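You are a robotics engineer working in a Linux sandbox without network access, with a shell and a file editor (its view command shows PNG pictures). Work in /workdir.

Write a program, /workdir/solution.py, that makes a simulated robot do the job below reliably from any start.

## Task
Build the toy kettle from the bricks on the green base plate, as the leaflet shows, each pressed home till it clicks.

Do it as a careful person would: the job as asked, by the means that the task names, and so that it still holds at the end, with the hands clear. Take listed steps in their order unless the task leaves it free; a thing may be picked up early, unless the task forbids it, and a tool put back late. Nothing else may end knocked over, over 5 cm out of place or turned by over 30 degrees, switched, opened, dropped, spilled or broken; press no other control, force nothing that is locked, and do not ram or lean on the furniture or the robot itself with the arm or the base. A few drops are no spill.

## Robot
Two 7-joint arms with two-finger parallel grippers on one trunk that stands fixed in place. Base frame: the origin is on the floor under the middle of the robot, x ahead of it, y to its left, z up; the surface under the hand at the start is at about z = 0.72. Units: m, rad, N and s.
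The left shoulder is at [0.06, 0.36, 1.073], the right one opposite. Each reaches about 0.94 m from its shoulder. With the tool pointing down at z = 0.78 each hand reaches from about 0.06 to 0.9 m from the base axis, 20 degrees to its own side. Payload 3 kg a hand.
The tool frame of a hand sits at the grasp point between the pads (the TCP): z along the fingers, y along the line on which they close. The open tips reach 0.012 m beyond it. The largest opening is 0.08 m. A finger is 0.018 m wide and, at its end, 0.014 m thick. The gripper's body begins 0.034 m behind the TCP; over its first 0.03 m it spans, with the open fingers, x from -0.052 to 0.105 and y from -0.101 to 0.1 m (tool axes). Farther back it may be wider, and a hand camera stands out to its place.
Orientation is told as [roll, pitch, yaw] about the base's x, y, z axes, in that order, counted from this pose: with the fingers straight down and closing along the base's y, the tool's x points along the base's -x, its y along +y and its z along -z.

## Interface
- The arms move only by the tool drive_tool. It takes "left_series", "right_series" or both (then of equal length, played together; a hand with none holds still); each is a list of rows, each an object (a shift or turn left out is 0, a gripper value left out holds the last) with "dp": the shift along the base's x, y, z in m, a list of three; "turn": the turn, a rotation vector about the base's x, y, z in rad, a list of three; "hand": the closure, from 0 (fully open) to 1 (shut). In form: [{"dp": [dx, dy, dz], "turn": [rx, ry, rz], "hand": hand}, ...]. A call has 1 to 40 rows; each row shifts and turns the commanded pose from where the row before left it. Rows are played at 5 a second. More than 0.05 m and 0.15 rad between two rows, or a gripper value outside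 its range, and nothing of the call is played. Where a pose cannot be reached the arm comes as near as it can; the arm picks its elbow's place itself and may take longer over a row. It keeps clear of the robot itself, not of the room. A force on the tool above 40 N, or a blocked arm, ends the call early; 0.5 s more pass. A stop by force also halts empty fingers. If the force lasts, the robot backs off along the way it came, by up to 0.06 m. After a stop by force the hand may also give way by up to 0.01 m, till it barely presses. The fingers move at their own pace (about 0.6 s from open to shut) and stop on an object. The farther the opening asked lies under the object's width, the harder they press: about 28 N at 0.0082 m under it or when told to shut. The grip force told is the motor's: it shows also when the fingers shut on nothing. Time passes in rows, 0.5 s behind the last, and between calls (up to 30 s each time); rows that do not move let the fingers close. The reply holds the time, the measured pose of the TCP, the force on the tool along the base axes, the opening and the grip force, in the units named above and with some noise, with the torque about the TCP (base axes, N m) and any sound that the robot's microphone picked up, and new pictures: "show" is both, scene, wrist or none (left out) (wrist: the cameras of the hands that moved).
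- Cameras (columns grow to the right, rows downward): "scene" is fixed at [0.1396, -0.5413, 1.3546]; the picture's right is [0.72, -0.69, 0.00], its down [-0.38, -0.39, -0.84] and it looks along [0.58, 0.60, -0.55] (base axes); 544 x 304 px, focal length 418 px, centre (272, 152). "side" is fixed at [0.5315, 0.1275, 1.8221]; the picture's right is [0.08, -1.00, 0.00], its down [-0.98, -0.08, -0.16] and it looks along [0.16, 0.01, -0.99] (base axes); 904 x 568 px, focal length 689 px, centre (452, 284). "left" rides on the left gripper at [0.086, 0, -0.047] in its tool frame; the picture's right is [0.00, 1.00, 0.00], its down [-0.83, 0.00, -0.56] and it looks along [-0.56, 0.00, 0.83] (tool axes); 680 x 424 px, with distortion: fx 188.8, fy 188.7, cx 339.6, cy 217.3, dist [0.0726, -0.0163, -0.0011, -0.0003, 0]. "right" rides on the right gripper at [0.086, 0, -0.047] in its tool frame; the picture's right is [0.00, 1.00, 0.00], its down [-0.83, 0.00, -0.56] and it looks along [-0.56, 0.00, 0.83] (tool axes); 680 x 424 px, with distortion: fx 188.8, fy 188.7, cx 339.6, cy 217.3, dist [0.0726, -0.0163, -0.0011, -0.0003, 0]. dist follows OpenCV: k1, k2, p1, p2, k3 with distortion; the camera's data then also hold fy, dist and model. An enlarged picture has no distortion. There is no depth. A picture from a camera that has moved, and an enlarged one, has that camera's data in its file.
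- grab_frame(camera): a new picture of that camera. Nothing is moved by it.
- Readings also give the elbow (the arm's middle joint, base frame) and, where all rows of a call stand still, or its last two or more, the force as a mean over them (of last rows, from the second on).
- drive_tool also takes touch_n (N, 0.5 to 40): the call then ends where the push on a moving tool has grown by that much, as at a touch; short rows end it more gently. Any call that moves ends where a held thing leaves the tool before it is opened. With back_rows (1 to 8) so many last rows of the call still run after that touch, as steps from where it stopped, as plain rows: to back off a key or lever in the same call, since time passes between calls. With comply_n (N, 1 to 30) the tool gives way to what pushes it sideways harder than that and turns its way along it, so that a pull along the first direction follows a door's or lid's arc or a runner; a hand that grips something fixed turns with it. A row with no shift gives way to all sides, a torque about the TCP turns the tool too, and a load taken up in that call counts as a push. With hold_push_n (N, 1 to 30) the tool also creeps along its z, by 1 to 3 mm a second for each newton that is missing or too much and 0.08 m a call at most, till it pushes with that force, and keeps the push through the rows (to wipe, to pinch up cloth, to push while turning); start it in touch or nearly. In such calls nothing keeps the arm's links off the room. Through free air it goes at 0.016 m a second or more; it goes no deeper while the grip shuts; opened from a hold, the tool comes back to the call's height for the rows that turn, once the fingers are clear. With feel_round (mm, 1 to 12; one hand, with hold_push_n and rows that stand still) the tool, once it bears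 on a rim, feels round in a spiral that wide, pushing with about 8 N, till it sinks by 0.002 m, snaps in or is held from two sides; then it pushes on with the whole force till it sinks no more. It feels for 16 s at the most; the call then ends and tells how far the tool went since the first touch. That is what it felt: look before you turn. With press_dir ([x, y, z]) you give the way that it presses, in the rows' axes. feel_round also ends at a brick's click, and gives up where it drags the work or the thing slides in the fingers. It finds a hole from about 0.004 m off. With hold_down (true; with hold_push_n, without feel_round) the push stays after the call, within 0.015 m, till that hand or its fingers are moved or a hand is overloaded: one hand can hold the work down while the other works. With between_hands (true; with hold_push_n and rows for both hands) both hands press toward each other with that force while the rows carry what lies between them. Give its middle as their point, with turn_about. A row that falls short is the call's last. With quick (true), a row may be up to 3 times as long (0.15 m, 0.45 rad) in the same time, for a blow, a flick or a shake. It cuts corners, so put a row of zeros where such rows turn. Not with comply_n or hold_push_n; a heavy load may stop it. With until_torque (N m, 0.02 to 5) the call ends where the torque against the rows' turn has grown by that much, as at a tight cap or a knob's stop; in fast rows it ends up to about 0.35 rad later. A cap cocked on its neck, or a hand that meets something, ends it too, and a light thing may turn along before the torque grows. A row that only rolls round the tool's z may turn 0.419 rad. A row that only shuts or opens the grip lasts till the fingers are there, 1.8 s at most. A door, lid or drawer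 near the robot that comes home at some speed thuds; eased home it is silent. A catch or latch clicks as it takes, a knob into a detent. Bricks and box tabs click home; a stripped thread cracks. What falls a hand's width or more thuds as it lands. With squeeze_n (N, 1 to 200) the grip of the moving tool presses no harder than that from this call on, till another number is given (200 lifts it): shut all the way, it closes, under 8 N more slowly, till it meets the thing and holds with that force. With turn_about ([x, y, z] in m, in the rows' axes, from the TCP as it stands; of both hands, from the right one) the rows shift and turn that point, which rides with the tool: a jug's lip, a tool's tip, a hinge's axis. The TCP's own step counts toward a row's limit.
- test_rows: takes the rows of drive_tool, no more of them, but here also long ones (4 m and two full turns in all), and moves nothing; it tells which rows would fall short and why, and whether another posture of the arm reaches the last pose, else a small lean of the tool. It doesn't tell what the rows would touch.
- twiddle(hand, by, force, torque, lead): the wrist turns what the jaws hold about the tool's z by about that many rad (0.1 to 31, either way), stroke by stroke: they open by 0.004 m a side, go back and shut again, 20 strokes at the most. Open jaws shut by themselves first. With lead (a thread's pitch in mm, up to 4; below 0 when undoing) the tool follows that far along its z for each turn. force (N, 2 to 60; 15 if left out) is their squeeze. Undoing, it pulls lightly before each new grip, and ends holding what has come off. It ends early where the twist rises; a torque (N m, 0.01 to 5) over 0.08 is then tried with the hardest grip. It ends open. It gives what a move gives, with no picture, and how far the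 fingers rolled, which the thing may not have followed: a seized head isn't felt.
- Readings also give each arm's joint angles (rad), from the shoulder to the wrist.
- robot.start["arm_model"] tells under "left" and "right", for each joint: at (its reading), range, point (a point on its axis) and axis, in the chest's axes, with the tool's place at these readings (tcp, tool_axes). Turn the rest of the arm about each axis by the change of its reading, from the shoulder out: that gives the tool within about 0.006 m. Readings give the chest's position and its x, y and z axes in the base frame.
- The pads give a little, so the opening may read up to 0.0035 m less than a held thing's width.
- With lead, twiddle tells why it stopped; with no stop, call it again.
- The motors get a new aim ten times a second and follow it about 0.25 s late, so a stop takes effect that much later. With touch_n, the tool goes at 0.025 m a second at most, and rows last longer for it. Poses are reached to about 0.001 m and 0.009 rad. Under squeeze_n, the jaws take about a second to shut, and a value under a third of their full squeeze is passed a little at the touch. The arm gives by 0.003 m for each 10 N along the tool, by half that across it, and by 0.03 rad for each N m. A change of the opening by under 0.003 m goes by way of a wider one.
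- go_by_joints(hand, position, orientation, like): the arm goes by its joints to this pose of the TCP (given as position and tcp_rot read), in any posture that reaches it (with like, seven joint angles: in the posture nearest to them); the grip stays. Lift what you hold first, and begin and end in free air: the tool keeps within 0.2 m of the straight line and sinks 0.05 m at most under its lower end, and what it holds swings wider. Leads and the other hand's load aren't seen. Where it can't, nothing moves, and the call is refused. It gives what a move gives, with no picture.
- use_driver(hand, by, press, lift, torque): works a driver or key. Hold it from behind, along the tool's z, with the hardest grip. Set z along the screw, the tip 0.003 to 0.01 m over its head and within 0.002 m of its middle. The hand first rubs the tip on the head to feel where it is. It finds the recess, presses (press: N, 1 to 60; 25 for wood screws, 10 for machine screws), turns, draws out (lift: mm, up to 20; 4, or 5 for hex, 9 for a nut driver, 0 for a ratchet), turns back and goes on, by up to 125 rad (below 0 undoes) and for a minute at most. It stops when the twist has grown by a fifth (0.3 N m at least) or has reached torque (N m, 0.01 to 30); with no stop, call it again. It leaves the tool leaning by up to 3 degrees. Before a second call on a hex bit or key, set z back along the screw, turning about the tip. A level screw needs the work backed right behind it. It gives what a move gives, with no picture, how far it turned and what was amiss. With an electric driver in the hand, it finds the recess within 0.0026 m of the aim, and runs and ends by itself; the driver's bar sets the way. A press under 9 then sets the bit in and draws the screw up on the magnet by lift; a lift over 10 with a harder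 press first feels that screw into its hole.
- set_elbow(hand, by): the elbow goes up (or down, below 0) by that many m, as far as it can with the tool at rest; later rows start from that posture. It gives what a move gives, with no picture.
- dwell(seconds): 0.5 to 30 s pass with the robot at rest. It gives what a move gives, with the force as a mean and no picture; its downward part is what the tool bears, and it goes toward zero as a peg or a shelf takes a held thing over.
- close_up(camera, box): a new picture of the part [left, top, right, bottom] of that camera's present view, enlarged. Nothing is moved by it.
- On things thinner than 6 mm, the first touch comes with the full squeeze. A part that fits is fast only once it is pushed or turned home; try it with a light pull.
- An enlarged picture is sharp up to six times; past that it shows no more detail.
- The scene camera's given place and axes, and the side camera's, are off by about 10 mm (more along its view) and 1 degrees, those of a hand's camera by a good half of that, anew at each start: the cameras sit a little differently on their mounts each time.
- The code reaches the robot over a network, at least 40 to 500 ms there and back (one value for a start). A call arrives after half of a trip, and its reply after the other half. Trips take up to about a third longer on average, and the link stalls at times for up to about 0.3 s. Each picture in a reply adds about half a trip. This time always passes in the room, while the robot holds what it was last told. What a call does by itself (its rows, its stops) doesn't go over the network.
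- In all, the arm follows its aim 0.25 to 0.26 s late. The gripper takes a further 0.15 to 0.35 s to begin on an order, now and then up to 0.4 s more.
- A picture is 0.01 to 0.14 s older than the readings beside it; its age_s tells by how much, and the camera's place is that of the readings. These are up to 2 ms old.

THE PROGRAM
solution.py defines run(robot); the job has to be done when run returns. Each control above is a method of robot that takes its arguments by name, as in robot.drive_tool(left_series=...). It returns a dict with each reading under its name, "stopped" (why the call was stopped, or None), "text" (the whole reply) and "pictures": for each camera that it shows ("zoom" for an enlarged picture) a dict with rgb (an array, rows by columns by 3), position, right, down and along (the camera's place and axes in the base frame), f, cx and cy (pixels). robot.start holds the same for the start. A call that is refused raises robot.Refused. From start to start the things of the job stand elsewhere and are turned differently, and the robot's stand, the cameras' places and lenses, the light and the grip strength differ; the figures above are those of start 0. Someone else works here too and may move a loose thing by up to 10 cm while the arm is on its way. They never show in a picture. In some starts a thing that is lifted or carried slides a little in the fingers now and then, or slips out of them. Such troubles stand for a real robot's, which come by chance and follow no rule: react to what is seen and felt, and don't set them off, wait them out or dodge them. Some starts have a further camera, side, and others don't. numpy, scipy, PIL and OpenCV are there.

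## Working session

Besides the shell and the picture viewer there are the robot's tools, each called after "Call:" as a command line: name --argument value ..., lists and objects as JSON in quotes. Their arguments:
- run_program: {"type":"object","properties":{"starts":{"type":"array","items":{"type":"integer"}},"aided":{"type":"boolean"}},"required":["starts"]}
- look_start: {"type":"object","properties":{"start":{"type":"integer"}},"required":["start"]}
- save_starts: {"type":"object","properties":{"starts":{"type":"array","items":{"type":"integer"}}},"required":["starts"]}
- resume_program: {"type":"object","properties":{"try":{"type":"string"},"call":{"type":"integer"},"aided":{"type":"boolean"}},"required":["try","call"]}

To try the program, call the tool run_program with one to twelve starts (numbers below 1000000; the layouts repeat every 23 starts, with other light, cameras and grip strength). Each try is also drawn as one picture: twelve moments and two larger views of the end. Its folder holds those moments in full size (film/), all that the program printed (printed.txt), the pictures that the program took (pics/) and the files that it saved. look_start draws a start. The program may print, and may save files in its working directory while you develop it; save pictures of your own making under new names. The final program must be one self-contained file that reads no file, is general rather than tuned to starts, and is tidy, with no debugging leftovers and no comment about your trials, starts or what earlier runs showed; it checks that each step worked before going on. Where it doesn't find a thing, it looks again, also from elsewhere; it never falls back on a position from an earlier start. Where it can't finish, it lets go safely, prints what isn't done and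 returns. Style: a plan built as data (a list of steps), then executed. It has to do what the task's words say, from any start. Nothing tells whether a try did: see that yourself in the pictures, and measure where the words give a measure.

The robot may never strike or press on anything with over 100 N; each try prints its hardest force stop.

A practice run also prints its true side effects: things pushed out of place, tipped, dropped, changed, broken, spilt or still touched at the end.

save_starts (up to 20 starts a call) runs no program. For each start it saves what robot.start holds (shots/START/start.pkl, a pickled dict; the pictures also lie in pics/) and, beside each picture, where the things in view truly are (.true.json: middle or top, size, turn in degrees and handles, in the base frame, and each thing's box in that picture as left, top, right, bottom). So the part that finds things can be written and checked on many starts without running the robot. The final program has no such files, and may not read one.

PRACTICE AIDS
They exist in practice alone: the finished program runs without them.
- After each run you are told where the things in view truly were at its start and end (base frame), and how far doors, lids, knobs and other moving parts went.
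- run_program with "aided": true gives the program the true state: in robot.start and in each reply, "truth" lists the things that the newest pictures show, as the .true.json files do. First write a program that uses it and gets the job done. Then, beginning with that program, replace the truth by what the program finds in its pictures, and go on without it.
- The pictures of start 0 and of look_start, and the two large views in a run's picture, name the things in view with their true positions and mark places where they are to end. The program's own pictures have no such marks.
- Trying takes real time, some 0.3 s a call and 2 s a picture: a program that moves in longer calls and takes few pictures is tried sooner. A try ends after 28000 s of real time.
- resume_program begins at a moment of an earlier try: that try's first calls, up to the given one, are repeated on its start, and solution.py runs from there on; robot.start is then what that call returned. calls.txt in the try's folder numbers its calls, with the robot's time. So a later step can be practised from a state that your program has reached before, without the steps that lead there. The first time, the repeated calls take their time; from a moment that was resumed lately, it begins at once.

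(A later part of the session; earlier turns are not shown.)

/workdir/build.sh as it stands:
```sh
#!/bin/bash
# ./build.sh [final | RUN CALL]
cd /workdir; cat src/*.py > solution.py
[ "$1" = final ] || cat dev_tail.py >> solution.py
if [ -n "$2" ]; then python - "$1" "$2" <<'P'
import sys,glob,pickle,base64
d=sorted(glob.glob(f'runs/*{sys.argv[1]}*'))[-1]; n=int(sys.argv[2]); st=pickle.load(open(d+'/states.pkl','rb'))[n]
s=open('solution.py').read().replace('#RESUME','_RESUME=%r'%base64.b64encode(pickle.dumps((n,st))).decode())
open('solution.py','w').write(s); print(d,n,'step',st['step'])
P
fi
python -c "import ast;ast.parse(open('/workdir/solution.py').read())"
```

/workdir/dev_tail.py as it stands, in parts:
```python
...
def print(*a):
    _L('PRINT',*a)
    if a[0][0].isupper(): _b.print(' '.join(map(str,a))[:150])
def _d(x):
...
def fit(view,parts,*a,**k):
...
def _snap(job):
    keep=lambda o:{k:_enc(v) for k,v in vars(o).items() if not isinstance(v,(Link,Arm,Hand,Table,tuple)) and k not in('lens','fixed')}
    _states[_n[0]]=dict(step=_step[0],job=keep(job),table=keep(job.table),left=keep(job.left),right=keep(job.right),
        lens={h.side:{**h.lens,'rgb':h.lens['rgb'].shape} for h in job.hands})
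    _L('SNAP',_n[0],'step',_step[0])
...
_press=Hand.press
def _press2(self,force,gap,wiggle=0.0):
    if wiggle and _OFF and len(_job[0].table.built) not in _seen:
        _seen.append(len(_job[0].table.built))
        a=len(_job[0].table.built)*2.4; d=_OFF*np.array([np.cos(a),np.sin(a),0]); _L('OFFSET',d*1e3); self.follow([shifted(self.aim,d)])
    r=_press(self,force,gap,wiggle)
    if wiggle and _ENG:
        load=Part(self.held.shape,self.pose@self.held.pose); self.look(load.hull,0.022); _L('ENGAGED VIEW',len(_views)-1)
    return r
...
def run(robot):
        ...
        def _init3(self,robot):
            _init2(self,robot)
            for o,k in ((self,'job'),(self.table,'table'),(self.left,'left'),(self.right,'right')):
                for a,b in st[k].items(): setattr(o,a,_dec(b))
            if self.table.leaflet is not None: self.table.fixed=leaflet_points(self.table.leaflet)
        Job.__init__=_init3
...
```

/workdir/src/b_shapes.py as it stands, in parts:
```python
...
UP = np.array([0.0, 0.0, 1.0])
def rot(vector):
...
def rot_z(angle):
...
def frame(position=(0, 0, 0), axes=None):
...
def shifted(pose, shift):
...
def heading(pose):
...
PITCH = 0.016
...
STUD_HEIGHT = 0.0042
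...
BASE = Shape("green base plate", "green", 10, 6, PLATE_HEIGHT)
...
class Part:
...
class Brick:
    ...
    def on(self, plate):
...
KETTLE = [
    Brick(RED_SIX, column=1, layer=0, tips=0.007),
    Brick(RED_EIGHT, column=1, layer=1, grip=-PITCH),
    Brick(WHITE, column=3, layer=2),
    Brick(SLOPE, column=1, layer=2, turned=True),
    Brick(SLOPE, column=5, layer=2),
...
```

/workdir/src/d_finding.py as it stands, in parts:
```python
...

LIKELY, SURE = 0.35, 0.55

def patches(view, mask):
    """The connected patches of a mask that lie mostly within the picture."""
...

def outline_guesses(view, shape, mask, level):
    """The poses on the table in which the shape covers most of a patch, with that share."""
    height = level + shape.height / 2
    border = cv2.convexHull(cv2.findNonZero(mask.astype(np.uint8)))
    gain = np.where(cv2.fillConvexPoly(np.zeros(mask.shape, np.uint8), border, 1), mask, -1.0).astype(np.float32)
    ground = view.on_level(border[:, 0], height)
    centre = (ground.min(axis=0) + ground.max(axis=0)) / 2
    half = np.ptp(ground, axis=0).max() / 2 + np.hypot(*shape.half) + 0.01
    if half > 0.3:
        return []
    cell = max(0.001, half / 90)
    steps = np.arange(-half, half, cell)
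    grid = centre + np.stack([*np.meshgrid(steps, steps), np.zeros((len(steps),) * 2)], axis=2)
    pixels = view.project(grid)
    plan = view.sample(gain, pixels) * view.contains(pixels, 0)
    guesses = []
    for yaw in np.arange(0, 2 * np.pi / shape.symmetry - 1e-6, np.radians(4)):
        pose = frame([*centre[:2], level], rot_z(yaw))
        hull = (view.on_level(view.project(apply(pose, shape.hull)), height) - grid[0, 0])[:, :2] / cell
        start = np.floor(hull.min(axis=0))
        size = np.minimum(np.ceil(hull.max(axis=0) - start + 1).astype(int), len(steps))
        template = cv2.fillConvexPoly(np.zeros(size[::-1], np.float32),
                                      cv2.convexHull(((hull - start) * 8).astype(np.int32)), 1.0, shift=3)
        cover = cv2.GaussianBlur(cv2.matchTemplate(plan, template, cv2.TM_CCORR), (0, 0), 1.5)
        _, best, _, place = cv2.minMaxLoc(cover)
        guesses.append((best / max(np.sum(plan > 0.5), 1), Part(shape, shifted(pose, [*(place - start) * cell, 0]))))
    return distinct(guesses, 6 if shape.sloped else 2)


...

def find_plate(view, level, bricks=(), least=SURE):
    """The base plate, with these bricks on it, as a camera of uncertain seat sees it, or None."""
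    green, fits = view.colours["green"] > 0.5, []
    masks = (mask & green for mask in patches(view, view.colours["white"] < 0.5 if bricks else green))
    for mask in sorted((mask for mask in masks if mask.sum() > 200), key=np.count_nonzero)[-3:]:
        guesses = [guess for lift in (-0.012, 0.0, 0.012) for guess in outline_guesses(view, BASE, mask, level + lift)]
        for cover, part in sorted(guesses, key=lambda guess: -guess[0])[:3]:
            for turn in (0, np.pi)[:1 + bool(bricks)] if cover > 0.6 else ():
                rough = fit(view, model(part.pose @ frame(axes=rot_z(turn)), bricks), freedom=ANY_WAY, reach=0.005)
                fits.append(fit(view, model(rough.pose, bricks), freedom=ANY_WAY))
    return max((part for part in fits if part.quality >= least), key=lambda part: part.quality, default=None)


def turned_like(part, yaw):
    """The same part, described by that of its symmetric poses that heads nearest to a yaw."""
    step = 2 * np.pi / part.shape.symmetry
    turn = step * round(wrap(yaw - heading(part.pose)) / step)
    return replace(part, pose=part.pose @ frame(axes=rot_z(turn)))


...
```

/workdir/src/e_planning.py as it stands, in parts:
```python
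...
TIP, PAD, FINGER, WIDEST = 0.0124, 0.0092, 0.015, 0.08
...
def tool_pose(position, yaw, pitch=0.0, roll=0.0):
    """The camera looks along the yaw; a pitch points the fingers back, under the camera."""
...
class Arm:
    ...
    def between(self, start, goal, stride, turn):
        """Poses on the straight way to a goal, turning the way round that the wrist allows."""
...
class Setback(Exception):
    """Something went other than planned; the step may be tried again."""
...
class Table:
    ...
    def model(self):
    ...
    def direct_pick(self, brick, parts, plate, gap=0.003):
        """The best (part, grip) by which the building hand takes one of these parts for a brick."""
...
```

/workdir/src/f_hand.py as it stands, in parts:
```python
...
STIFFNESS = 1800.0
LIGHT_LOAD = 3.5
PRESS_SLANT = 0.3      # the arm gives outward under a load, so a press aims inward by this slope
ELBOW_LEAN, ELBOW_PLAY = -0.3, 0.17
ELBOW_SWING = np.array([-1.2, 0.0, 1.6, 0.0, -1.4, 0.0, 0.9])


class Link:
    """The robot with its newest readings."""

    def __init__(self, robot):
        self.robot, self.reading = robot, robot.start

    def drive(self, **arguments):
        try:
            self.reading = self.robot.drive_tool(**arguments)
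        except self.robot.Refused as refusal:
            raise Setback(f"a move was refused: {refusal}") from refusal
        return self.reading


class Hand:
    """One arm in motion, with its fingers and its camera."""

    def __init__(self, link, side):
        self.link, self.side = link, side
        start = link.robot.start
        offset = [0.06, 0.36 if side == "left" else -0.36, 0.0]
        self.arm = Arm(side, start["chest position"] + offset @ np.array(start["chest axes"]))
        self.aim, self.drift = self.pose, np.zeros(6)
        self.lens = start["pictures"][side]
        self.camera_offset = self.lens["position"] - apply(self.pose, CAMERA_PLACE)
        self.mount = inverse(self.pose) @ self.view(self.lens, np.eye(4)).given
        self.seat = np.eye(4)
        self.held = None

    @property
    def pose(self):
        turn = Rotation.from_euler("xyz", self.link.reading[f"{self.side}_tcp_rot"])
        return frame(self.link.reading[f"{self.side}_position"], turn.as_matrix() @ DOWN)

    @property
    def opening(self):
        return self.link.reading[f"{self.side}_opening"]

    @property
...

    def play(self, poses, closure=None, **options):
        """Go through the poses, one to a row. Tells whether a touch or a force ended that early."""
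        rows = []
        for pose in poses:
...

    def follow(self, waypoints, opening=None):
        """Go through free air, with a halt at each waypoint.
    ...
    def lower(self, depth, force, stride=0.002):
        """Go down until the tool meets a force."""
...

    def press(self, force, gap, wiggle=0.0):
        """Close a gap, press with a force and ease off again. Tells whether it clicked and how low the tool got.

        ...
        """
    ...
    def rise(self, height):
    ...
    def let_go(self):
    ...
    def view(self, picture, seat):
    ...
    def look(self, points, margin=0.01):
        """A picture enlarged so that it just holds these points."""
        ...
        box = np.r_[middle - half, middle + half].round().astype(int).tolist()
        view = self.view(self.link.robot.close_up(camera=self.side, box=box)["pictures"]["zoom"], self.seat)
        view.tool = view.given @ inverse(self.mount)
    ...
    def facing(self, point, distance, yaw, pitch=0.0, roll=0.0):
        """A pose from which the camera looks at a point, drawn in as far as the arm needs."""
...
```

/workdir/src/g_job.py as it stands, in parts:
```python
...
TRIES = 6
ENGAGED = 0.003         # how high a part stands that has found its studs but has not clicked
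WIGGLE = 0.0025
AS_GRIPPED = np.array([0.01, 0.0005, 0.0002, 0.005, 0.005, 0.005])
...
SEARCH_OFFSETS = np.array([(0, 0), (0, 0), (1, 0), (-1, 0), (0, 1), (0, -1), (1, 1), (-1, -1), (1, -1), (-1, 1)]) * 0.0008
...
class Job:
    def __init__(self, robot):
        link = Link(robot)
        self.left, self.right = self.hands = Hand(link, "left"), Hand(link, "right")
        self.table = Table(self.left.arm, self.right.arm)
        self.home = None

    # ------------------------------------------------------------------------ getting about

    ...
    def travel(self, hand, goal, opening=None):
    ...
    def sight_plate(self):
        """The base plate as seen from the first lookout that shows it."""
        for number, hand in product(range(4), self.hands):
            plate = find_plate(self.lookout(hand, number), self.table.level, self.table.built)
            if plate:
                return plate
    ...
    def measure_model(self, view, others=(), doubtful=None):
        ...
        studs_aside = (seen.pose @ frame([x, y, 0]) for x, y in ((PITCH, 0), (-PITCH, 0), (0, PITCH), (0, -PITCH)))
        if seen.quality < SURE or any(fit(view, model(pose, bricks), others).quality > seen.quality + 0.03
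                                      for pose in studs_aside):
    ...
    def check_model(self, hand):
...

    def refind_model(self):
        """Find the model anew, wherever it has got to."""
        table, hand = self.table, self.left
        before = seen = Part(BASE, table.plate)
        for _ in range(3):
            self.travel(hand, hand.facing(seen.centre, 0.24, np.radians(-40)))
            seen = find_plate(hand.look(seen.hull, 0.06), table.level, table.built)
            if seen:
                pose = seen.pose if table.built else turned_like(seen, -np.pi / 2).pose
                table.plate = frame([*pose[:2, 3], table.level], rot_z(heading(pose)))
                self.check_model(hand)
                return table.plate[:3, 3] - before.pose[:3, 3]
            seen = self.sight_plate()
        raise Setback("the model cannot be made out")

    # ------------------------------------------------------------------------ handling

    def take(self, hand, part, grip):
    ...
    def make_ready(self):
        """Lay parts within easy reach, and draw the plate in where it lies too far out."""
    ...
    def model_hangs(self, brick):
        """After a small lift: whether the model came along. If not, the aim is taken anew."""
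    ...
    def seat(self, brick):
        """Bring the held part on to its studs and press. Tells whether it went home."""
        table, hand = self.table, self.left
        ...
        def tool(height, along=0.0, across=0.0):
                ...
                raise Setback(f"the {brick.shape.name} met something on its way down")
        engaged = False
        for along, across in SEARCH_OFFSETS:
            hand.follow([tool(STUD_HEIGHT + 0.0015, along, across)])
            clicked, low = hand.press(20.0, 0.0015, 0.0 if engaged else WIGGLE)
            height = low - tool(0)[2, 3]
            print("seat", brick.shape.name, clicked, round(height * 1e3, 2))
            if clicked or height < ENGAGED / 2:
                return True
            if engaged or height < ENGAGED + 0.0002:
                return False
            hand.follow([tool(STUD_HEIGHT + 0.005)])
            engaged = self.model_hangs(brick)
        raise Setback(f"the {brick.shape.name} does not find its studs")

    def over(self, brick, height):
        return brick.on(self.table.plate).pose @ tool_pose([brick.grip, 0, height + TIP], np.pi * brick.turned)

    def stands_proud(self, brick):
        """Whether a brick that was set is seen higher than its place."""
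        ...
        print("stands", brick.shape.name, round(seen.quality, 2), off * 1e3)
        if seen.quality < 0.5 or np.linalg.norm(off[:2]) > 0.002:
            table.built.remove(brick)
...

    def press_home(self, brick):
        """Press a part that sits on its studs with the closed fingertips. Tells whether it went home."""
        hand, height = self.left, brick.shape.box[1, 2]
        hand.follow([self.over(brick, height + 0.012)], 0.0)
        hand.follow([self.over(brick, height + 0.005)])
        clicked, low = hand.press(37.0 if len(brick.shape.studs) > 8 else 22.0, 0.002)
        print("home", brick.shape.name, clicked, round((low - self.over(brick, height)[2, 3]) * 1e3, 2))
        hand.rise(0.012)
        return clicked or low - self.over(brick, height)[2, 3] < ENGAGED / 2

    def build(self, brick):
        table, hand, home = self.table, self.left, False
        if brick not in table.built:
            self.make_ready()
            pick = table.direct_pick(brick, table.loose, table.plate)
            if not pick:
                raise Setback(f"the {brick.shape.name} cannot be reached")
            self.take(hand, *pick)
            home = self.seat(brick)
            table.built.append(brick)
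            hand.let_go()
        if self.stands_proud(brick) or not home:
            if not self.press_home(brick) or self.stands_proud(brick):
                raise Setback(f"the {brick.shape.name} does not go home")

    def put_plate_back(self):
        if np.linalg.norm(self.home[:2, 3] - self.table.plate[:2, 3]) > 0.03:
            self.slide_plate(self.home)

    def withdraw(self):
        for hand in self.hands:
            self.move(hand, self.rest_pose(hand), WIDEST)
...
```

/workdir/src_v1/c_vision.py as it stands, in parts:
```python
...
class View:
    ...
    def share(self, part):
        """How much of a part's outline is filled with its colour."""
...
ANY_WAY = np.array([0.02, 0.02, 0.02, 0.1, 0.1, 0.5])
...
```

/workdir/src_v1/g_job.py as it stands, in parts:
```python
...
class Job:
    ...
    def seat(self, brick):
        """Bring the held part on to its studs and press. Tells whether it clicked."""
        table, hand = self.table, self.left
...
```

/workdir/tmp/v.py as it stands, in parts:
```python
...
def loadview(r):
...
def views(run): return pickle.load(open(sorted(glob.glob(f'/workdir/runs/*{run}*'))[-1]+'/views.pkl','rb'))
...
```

View /workdir/tmp/g.png

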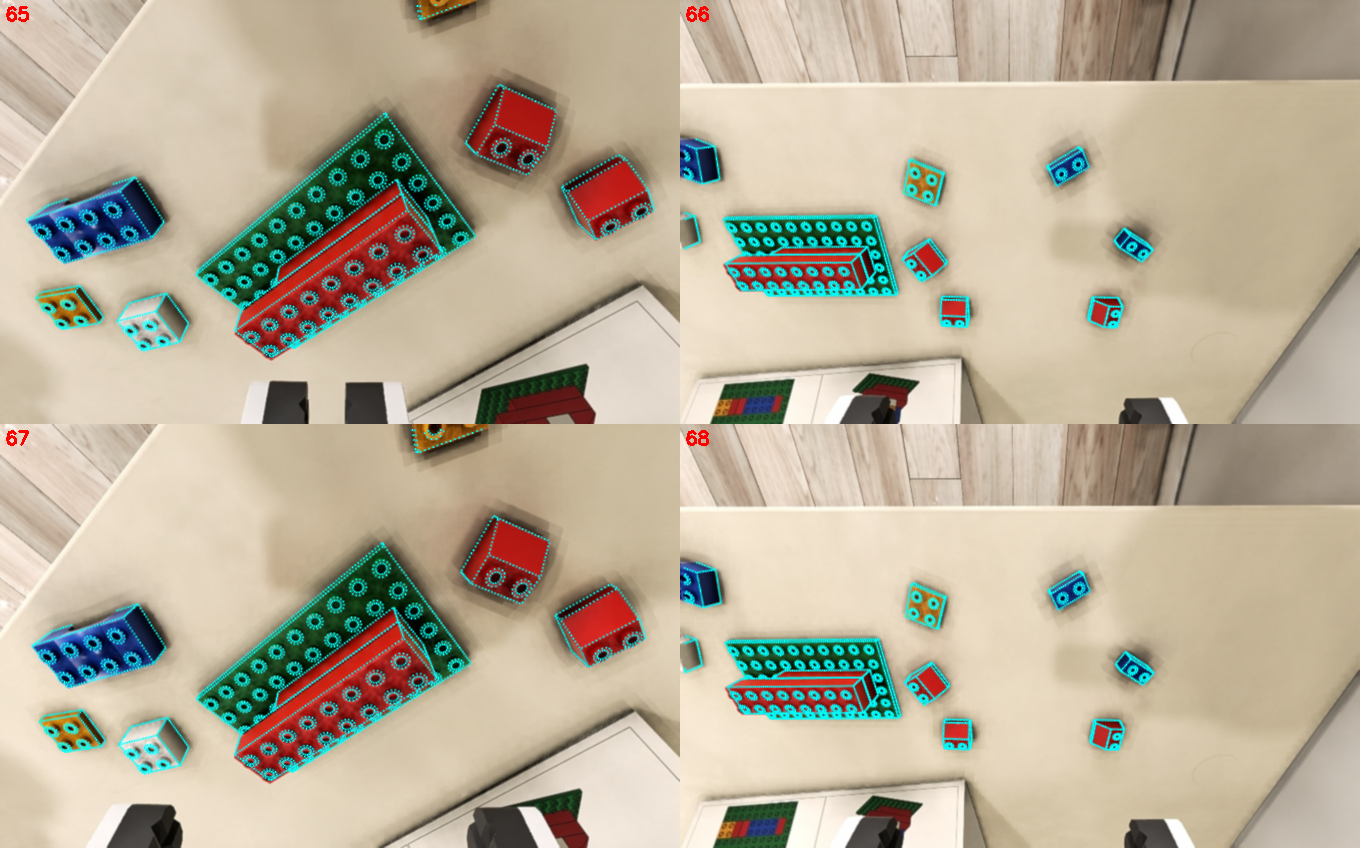

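```bash
cd /workdir && python - <<'E'
def sub(path, old, new, count=1):
    s=open(path).read(); assert old in s, (path, old); open(path,'w').write(s.replace(old,new,count))
sub('src/d_finding.py','''def outline_guesses(view, shape, mask, level):
    """The poses on the table in which the shape covers most of a patch, with that share."""
    height = level + shape.height / 2
    border = cv2.convexHull(cv2.findNonZero(mask.astype(np.uint8)))
    gain = np.where(cv2.fillConvexPoly(np.zeros(mask.shape, np.uint8), border, 1), mask, -1.0).astype(np.float32)
''','''def outline_guesses(view, shape, mask, level, screened=False):
    """The poses on the table in which the shape covers most of a patch, with that share."""
    height = level + shape.height / 2
    border = cv2.convexHull(cv2.findNonZero(mask.astype(np.uint8)))
    possible = cv2.fillConvexPoly(np.zeros(mask.shape, np.uint8), border, 1) | screened
    gain = np.where(possible, mask, -1.0).astype(np.float32)
''')
s=open('src/d_finding.py').read()
a=s.index('def find_plate'); b=s.index('def turned_like')
s=s[:a]+'''def find_plate(view, level, bricks=(), least=SURE):
    """The base plate, with these bricks on it, as a camera of uncertain seat sees it, or None."""
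    green = view.colours["green"] > 0.5
    coloured = view.colours["white"] < 0.5 if bricks else green
    masks = [mask & green for mask in patches(view, coloured)]
    fits = []
    for mask in sorted((mask for mask in masks if mask.sum() > 200), key=np.count_nonzero)[-3:]:
        guesses = [guess for lift in (-0.012, 0.0, 0.012)
                   for guess in outline_guesses(view, BASE, mask, level + lift, coloured & ~green)]
        for cover, part in sorted(guesses, key=lambda guess: -guess[0])[:3]:
            for turn in (0, np.pi)[:1 + bool(bricks)] if cover > 0.6 else ():
                rough = fit(view, model(part.pose @ frame(axes=rot_z(turn)), bricks), freedom=ANY_WAY, reach=0.005)
                fits.append(fit(view, model(rough.pose, bricks), freedom=ANY_WAY))
    return max((part for part in fits if part.quality >= least), key=lambda part: part.quality, default=None)


'''+s[b:]
open('src/d_finding.py','w').write(s)
E
cat > tmp/t11.py <<'E'
import sys,re,time; a=sys.argv[1:]; sys.argv=sys.argv[:1]
exec(open('/workdir/tmp/v.py').read())
V=views(a[0])
for i in a[1:]:
    r=V[int(i)]; v=loadview(r); t=time.time()
    p=find_plate(v,r['level'],KETTLE[:r['built']],0.3)
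    print(i,r['side'],r['built'],None if not p else (p.pose[:3,3]*1e3,round(np.degrees(heading(p.pose)),1),round(p.quality,2)),round(time.time()-t,1))
E
python tmp/t11.py 025_start48 64 65 66 67; python tmp/t11.py 025_start49 139 141 142 143 144 145 146 147; python tmp/t11.py 025_start51 129 131 132 133 134 
```

```text
64 left 2 (array([740.68,  75.42, 719.72]), np.float64(-89.4), 0.72) 1.2
65 left 2 (array([740.21,  75.94, 720.92]), np.float64(-89.2), 0.62) 1.1
66 left 2 (array([738.65,  78.02, 724.08]), np.float64(-89.1), 0.63) 1.2
67 left 2 (array([740.07,  75.85, 720.93]), np.float64(-89.2), 0.62) 1.3
139 left 11 (array([711.94,  95.74, 719.21]), np.float64(-55.4), 0.73) 2.0
141 left 11 (array([784.02,  61.58, 719.78]), np.float64(-55.4), 0.6) 2.0
142 left 11 (array([786.07,  60.53, 718.81]), np.float64(-55.6), 0.53) 1.9
143 right 11 (array([784.21,  62.17, 717.59]), np.float64(-55.5), 0.59) 1.9
144 left 11 (array([786.52,  53.6 , 714.21]), np.float64(-55.4), 0.39) 1.0
145 right 11 (array([783.03,  65.83, 716.75]), np.float64(-55.0), 0.46) 1.5
146 left 11 (array([785.36,  61.81, 718.59]), np.float64(-55.6), 0.47) 2.0
147 right 11 None 0.0
129 left 11 (array([756.31, 117.6 , 720.04]), np.float64(-82.6), 0.82) 2.0
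131 left 11 (array([817.87,  96.25, 719.96]), np.float64(-82.7), 0.73) 2.1
132 left 11 (array([817.84,  96.17, 720.4 ]), np.float64(-82.6), 0.68) 2.0
133 right 11 (array([818.95,  96.77, 719.66]), np.float64(-82.9), 0.64) 2.0
134 left 11 (array([818.52,  93.14, 718.21]), np.float64(-82.8), 0.56) 2.2
```

```bash
cd /workdir && python - <<'E'
def sub(path, old, new, count=1):
    s=open(path).read(); assert old in s, (path, old); open(path,'w').write(s.replace(old,new,count))
def cut(path, start, end, new):
    s=open(path).read(); a=s.index(start); b=s.index(end,a); open(path,'w').write(s[:a]+new+s[b:])
H='src/f_hand.py'; G='src/g_job.py'
sub(H,'''PRESS_SLANT = 0.3      # the arm gives outward under a load, so a press aims inward by this slope
''','''PRESS_SLANT = 0.3       # the arm gives outward under a load, so a press aims inward by this slope
PRESS_TILT = 0.00062    # and against the tilt that each newton causes
ENGAGED = 0.003         # how high a part stands that has found its studs but is not pressed home
''')
sub(G,'''ENGAGED = 0.003         # how high a part stands that has found its studs but has not clicked
''','')
sub(H,'''    """The robot with its newest readings."""

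    def __init__(self, robot):
        self.robot, self.reading = robot, robot.start
''','''    """The robot with its newest readings and the number of clicks heard so far."""

    def __init__(self, robot):
        self.robot, self.reading, self.clicks = robot, robot.start, 0
''')
sub(H,'''from refusal
        return self.reading
''','''from refusal
        self.listen(self.reading)
        return self.reading

    def enlarge(self, camera, box):
        reply = self.robot.close_up(camera=camera, box=box)
        self.listen(reply)
        return reply["pictures"]["zoom"]

    def listen(self, reply):
        self.clicks += sum(line.count("click") for line in reply["text"].splitlines() if "heard" in line)
''')
sub(H,'self.view(self.link.robot.close_up(camera=self.side, box=box)["pictures"]["zoom"], self.seat)','self.view(self.link.enlarge(self.side, box), self.seat)')
cut(H,'    @property\n    def clicked','    def play','')
cut(H,'    def press(self','    @property\n    def elbow_error','''    def press(self, force, gap, floor, wiggle=0.0):
        """Close a gap, press with a force until it clicks, and ease off. Returns the height reached over a floor.

        With a wiggle, the tool first circles that far round under a light load, so that the studs find their holes.
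        A part that goes down without a click sits askew and is rocked.
        """
        outward, clicks = self.arm.outward(self.aim[:3, 3]), self.link.clicks
        way = (-UP - PRESS_SLANT * outward) / STIFFNESS
        start, load = shifted(self.aim, -gap * UP), LIGHT_LOAD
        axes = rot(force * PRESS_TILT * np.cross(UP, outward)) @ start[:3, :3]
        deep = shifted(start, load * way)
        rows = self.arm.between(self.aim, start, 0.001, 0.1) + self.arm.between(start, deep, 0.0015, 0.1)
        if wiggle:
            radii = wiggle * np.r_[np.linspace(0.3, 1, 14), np.ones(3), 0.5]
            rows += [shifted(deep, rot_z(0.8 * row) @ [radius, 0, 0]) for row, radius in enumerate(radii)]
        for _ in range(5):
            goal = frame(deep[:3, 3] + (force - load) * way, axes)
            stopped = self.play(rows + self.arm.between(deep, goal, 0.002, 0.1) + [goal] * 2)
            deep, rows, load = goal, [], self.link.reading[f"{self.side}_force"][2]
            if stopped or self.link.clicks > clicks or load > force - 2:
                break
        reached = self.pose[:3, 3]
        if not stopped and self.link.clicks == clicks and reached[2] < floor + ENGAGED / 2:
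            rocked = [frame(deep[:3, 3], rot(rot_z(0.7 * row) @ [ROCKING, 0, 0]) @ axes) for row in range(11)]
            stopped = self.play(rocked + [deep])
        if not stopped:
            self.play(self.arm.between(deep, frame(reached, start[:3, :3]), 0.004, 0.1))
        return reached[2] - floor

''')
sub(H,'LIGHT_LOAD = 3.5\n','LIGHT_LOAD = 3.5\nROCKING = 0.025\n')

sub(G,'''        link = Link(robot)
        self.left, self.right = self.hands = Hand(link, "left"), Hand(link, "right")
''','''        self.link = Link(robot)
        self.left, self.right = self.hands = Hand(self.link, "left"), Hand(self.link, "right")
''')
sub(G,'''        self.home = None
''','''        self.home = None
        self.clicks_due = 0
''')
cut(G,'    def refind_model','    # ------------------------------------------------------------------------ handling','''    def refind_model(self):
        """Find the model anew, wherever it has got to. Returns its shift."""
        table, hand = self.table, self.left
        before = seen = Part(BASE, table.plate)
        for _ in range(3):
            self.travel(hand, hand.facing(seen.centre, 0.24, heading(turned_like(seen, -np.pi / 2).pose)))
            seen = find_plate(hand.look(seen.hull, 0.06), table.level, table.built, FAIR)
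            if seen:
                pose = seen.pose if table.built else turned_like(seen, -np.pi / 2).pose
                table.plate = frame([*pose[:2, 3], table.level], rot_z(heading(pose)))
                self.check_model(hand)
                return table.plate[:3, 3] - before.pose[:3, 3]
            seen = self.sight_plate()
        raise Setback("the model cannot be made out")

''')
sub(G,'self.table.level, self.table.built)\n','self.table.level, self.table.built, FAIR)\n')
sub(G,'''        if seen.quality < SURE or any(fit(view, model(pose, bricks)''','''        print("model", round(seen.quality, 2))
        if seen.quality < FAIR or any(fit(view, model(pose, bricks)''')
sub('src/d_finding.py','LIKELY, SURE = 0.35, 0.55','LIKELY, FAIR, SURE = 0.35, 0.47, 0.55')
sub(G,'"""Bring the held part on to its studs and press. Tells whether it clicked."""' if False else '"""Bring the held part on to its studs and press. Tells whether it went home."""','"""Bring the held part on to its studs, and press it down as far as the grip allows."""')
cut(G,'        engaged = False\n','    def over(self','''        for along, across in SEARCH_OFFSETS:
            hand.follow([tool(STUD_HEIGHT + 0.0015, along, across)])
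            height = hand.press(20.0, 0.0015, tool(0)[2, 3], WIGGLE)
            print("seat", brick.shape.name, self.clicked, round(height * 1e3, 2))
            if self.clicked or height < ENGAGED:
                return
            hand.follow([tool(STUD_HEIGHT + 0.005)])
            if self.model_hangs(brick):
                hand.lower(0.012, 5.0)
                return
        raise Setback(f"the {brick.shape.name} does not find its studs")

    @property
    def clicked(self):
        return self.link.clicks >= self.clicks_due

''')
sub(G,'''    def over(self, brick, height):
        return brick.on(self.table.plate).pose @ tool_pose([brick.grip, 0, height + TIP], np.pi * brick.turned)
''','''    def over(self, brick, height, along=0.0):
        """The tool with its tips at a height over a brick's place."""
        return brick.on(self.table.plate).pose @ tool_pose([brick.grip + along, 0, height + TIP], np.pi * brick.turned)
''')
sub(G,'seen.quality < 0.5 or','seen.quality < FAIR or')
cut(G,'    def press_home','    def put_plate_back','''    def press_home(self, brick):
        """Press a part that sits on its studs with the closed fingertips, here and there, until it clicks."""
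        hand, top = self.left, brick.shape.box[1, 2]
        end = np.clip(brick.shape.half[0] - PITCH, 0.0, 2 * PITCH)
        for along in (0.0, -end, end, 0.0):
            hand.follow([self.over(brick, top + 0.012, along)], 0.0)
            hand.follow([self.over(brick, top + 0.005, along)])
            height = hand.press(37.0 if end > PITCH else 25.0, 0.002, self.over(brick, top)[2, 3])
            print("home", brick.shape.name, self.clicked, round(height * 1e3, 2))
            hand.rise(0.012)
            if self.clicked and height < ENGAGED / 2:
                return

    def build(self, brick):
        table, hand = self.table, self.left
        if brick not in table.built:
            self.make_ready()
            pick = table.direct_pick(brick, table.loose, table.plate)
            if not pick:
                raise Setback(f"the {brick.shape.name} cannot be reached")
            self.take(hand, *pick)
            self.clicks_due = max(self.link.clicks, len(table.built)) + 1
            self.seat(brick)
            table.built.append(brick)
            hand.let_go()
        if self.stands_proud(brick) or not self.clicked:
            self.press_home(brick)
            if self.stands_proud(brick) or not self.clicked:
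                raise Setback(f"the {brick.shape.name} does not click home")

''')
s=open('dev_tail.py').read()
s=s.replace("def _press2(self,force,gap,wiggle=0.0):","def _press2(self,force,gap,floor,wiggle=0.0):").replace("r=_press(self,force,gap,wiggle)","r=_press(self,force,gap,floor,wiggle)")
s=s.replace("        lens={h.side:","        clicks=job.link.clicks,lens={h.side:").replace("            if self.table.leaflet is not None","            self.link.clicks=st.get('clicks',len(self.table.built))\n            if self.table.leaflet is not None")
s=s.replace("if a[0][0].isupper(): _b.print(' '.join(map(str,a))[:150])","if a[0][0].isupper(): _b.print(' '.join(map(str,a)).replace('Setback while trying to','!').replace(' brick','').replace('two-by-','x')[:110])")
open('dev_tail.py','w').write(s)
E
./build.sh; sed -n '/def seat/,/def over/p' src/g_job.py | head -60
```

```text
    def seat(self, brick):
        """Bring the held part on to its studs, and press it down as far as the grip allows."""
        table, hand = self.table, self.left
        beside = [other for other in table.built if other.layer == brick.layer
                  and footprint_gap(brick.on(table.plate), [other.on(table.plate)]) < 0.002]
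        away = sum(np.sign(brick.column - other.column) for other in beside) * 0.0025
        above = max([other.shape.height for other in beside], default=0.0) + STUD_HEIGHT + 0.006
        top = max(part.hull[:, 2].max() for part in table.model) - brick.on(table.plate).pose[2, 3]

        def tool(height, along=0.0, across=0.0):
            place = shifted(brick.on(table.plate).pose, table.plate[:3, :3] @ [along, across, height])
            return place @ inverse(hand.held.pose)

        self.travel(hand, tool(top + 0.024, away))
        self.aim_at_studs(brick)
        hand.follow([tool(above, away)])
        self.aim_at_studs(brick)
        if beside:
            hand.follow([tool(above, away)])
            if hand.lower(above - STUD_HEIGHT - 0.003, 3.0, 0.004):
                raise Setback(f"the {brick.shape.name} met something on its way down")
        for along, across in SEARCH_OFFSETS:
            hand.follow([tool(STUD_HEIGHT + 0.0015, along, across)])
            height = hand.press(20.0, 0.0015, tool(0)[2, 3], WIGGLE)
            print("seat", brick.shape.name, self.clicked, round(height * 1e3, 2))
            if self.clicked or height < ENGAGED:
                return
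            hand.follow([tool(STUD_HEIGHT + 0.005)])
            if self.model_hangs(brick):
                hand.lower(0.012, 5.0)
                return
        raise Setback(f"the {brick.shape.name} does not find its studs")

    @property
    def clicked(self):
        return self.link.clicks >= self.clicks_due

    def over(self, brick, height, along=0.0):
```

```bash
cd /workdir && sed -i 's/if self.clicked or height < ENGAGED:/if self.clicked or height < ENGAGED \/ 2:/' src/g_job.py && ./build.sh
```

```text
(no output)
```

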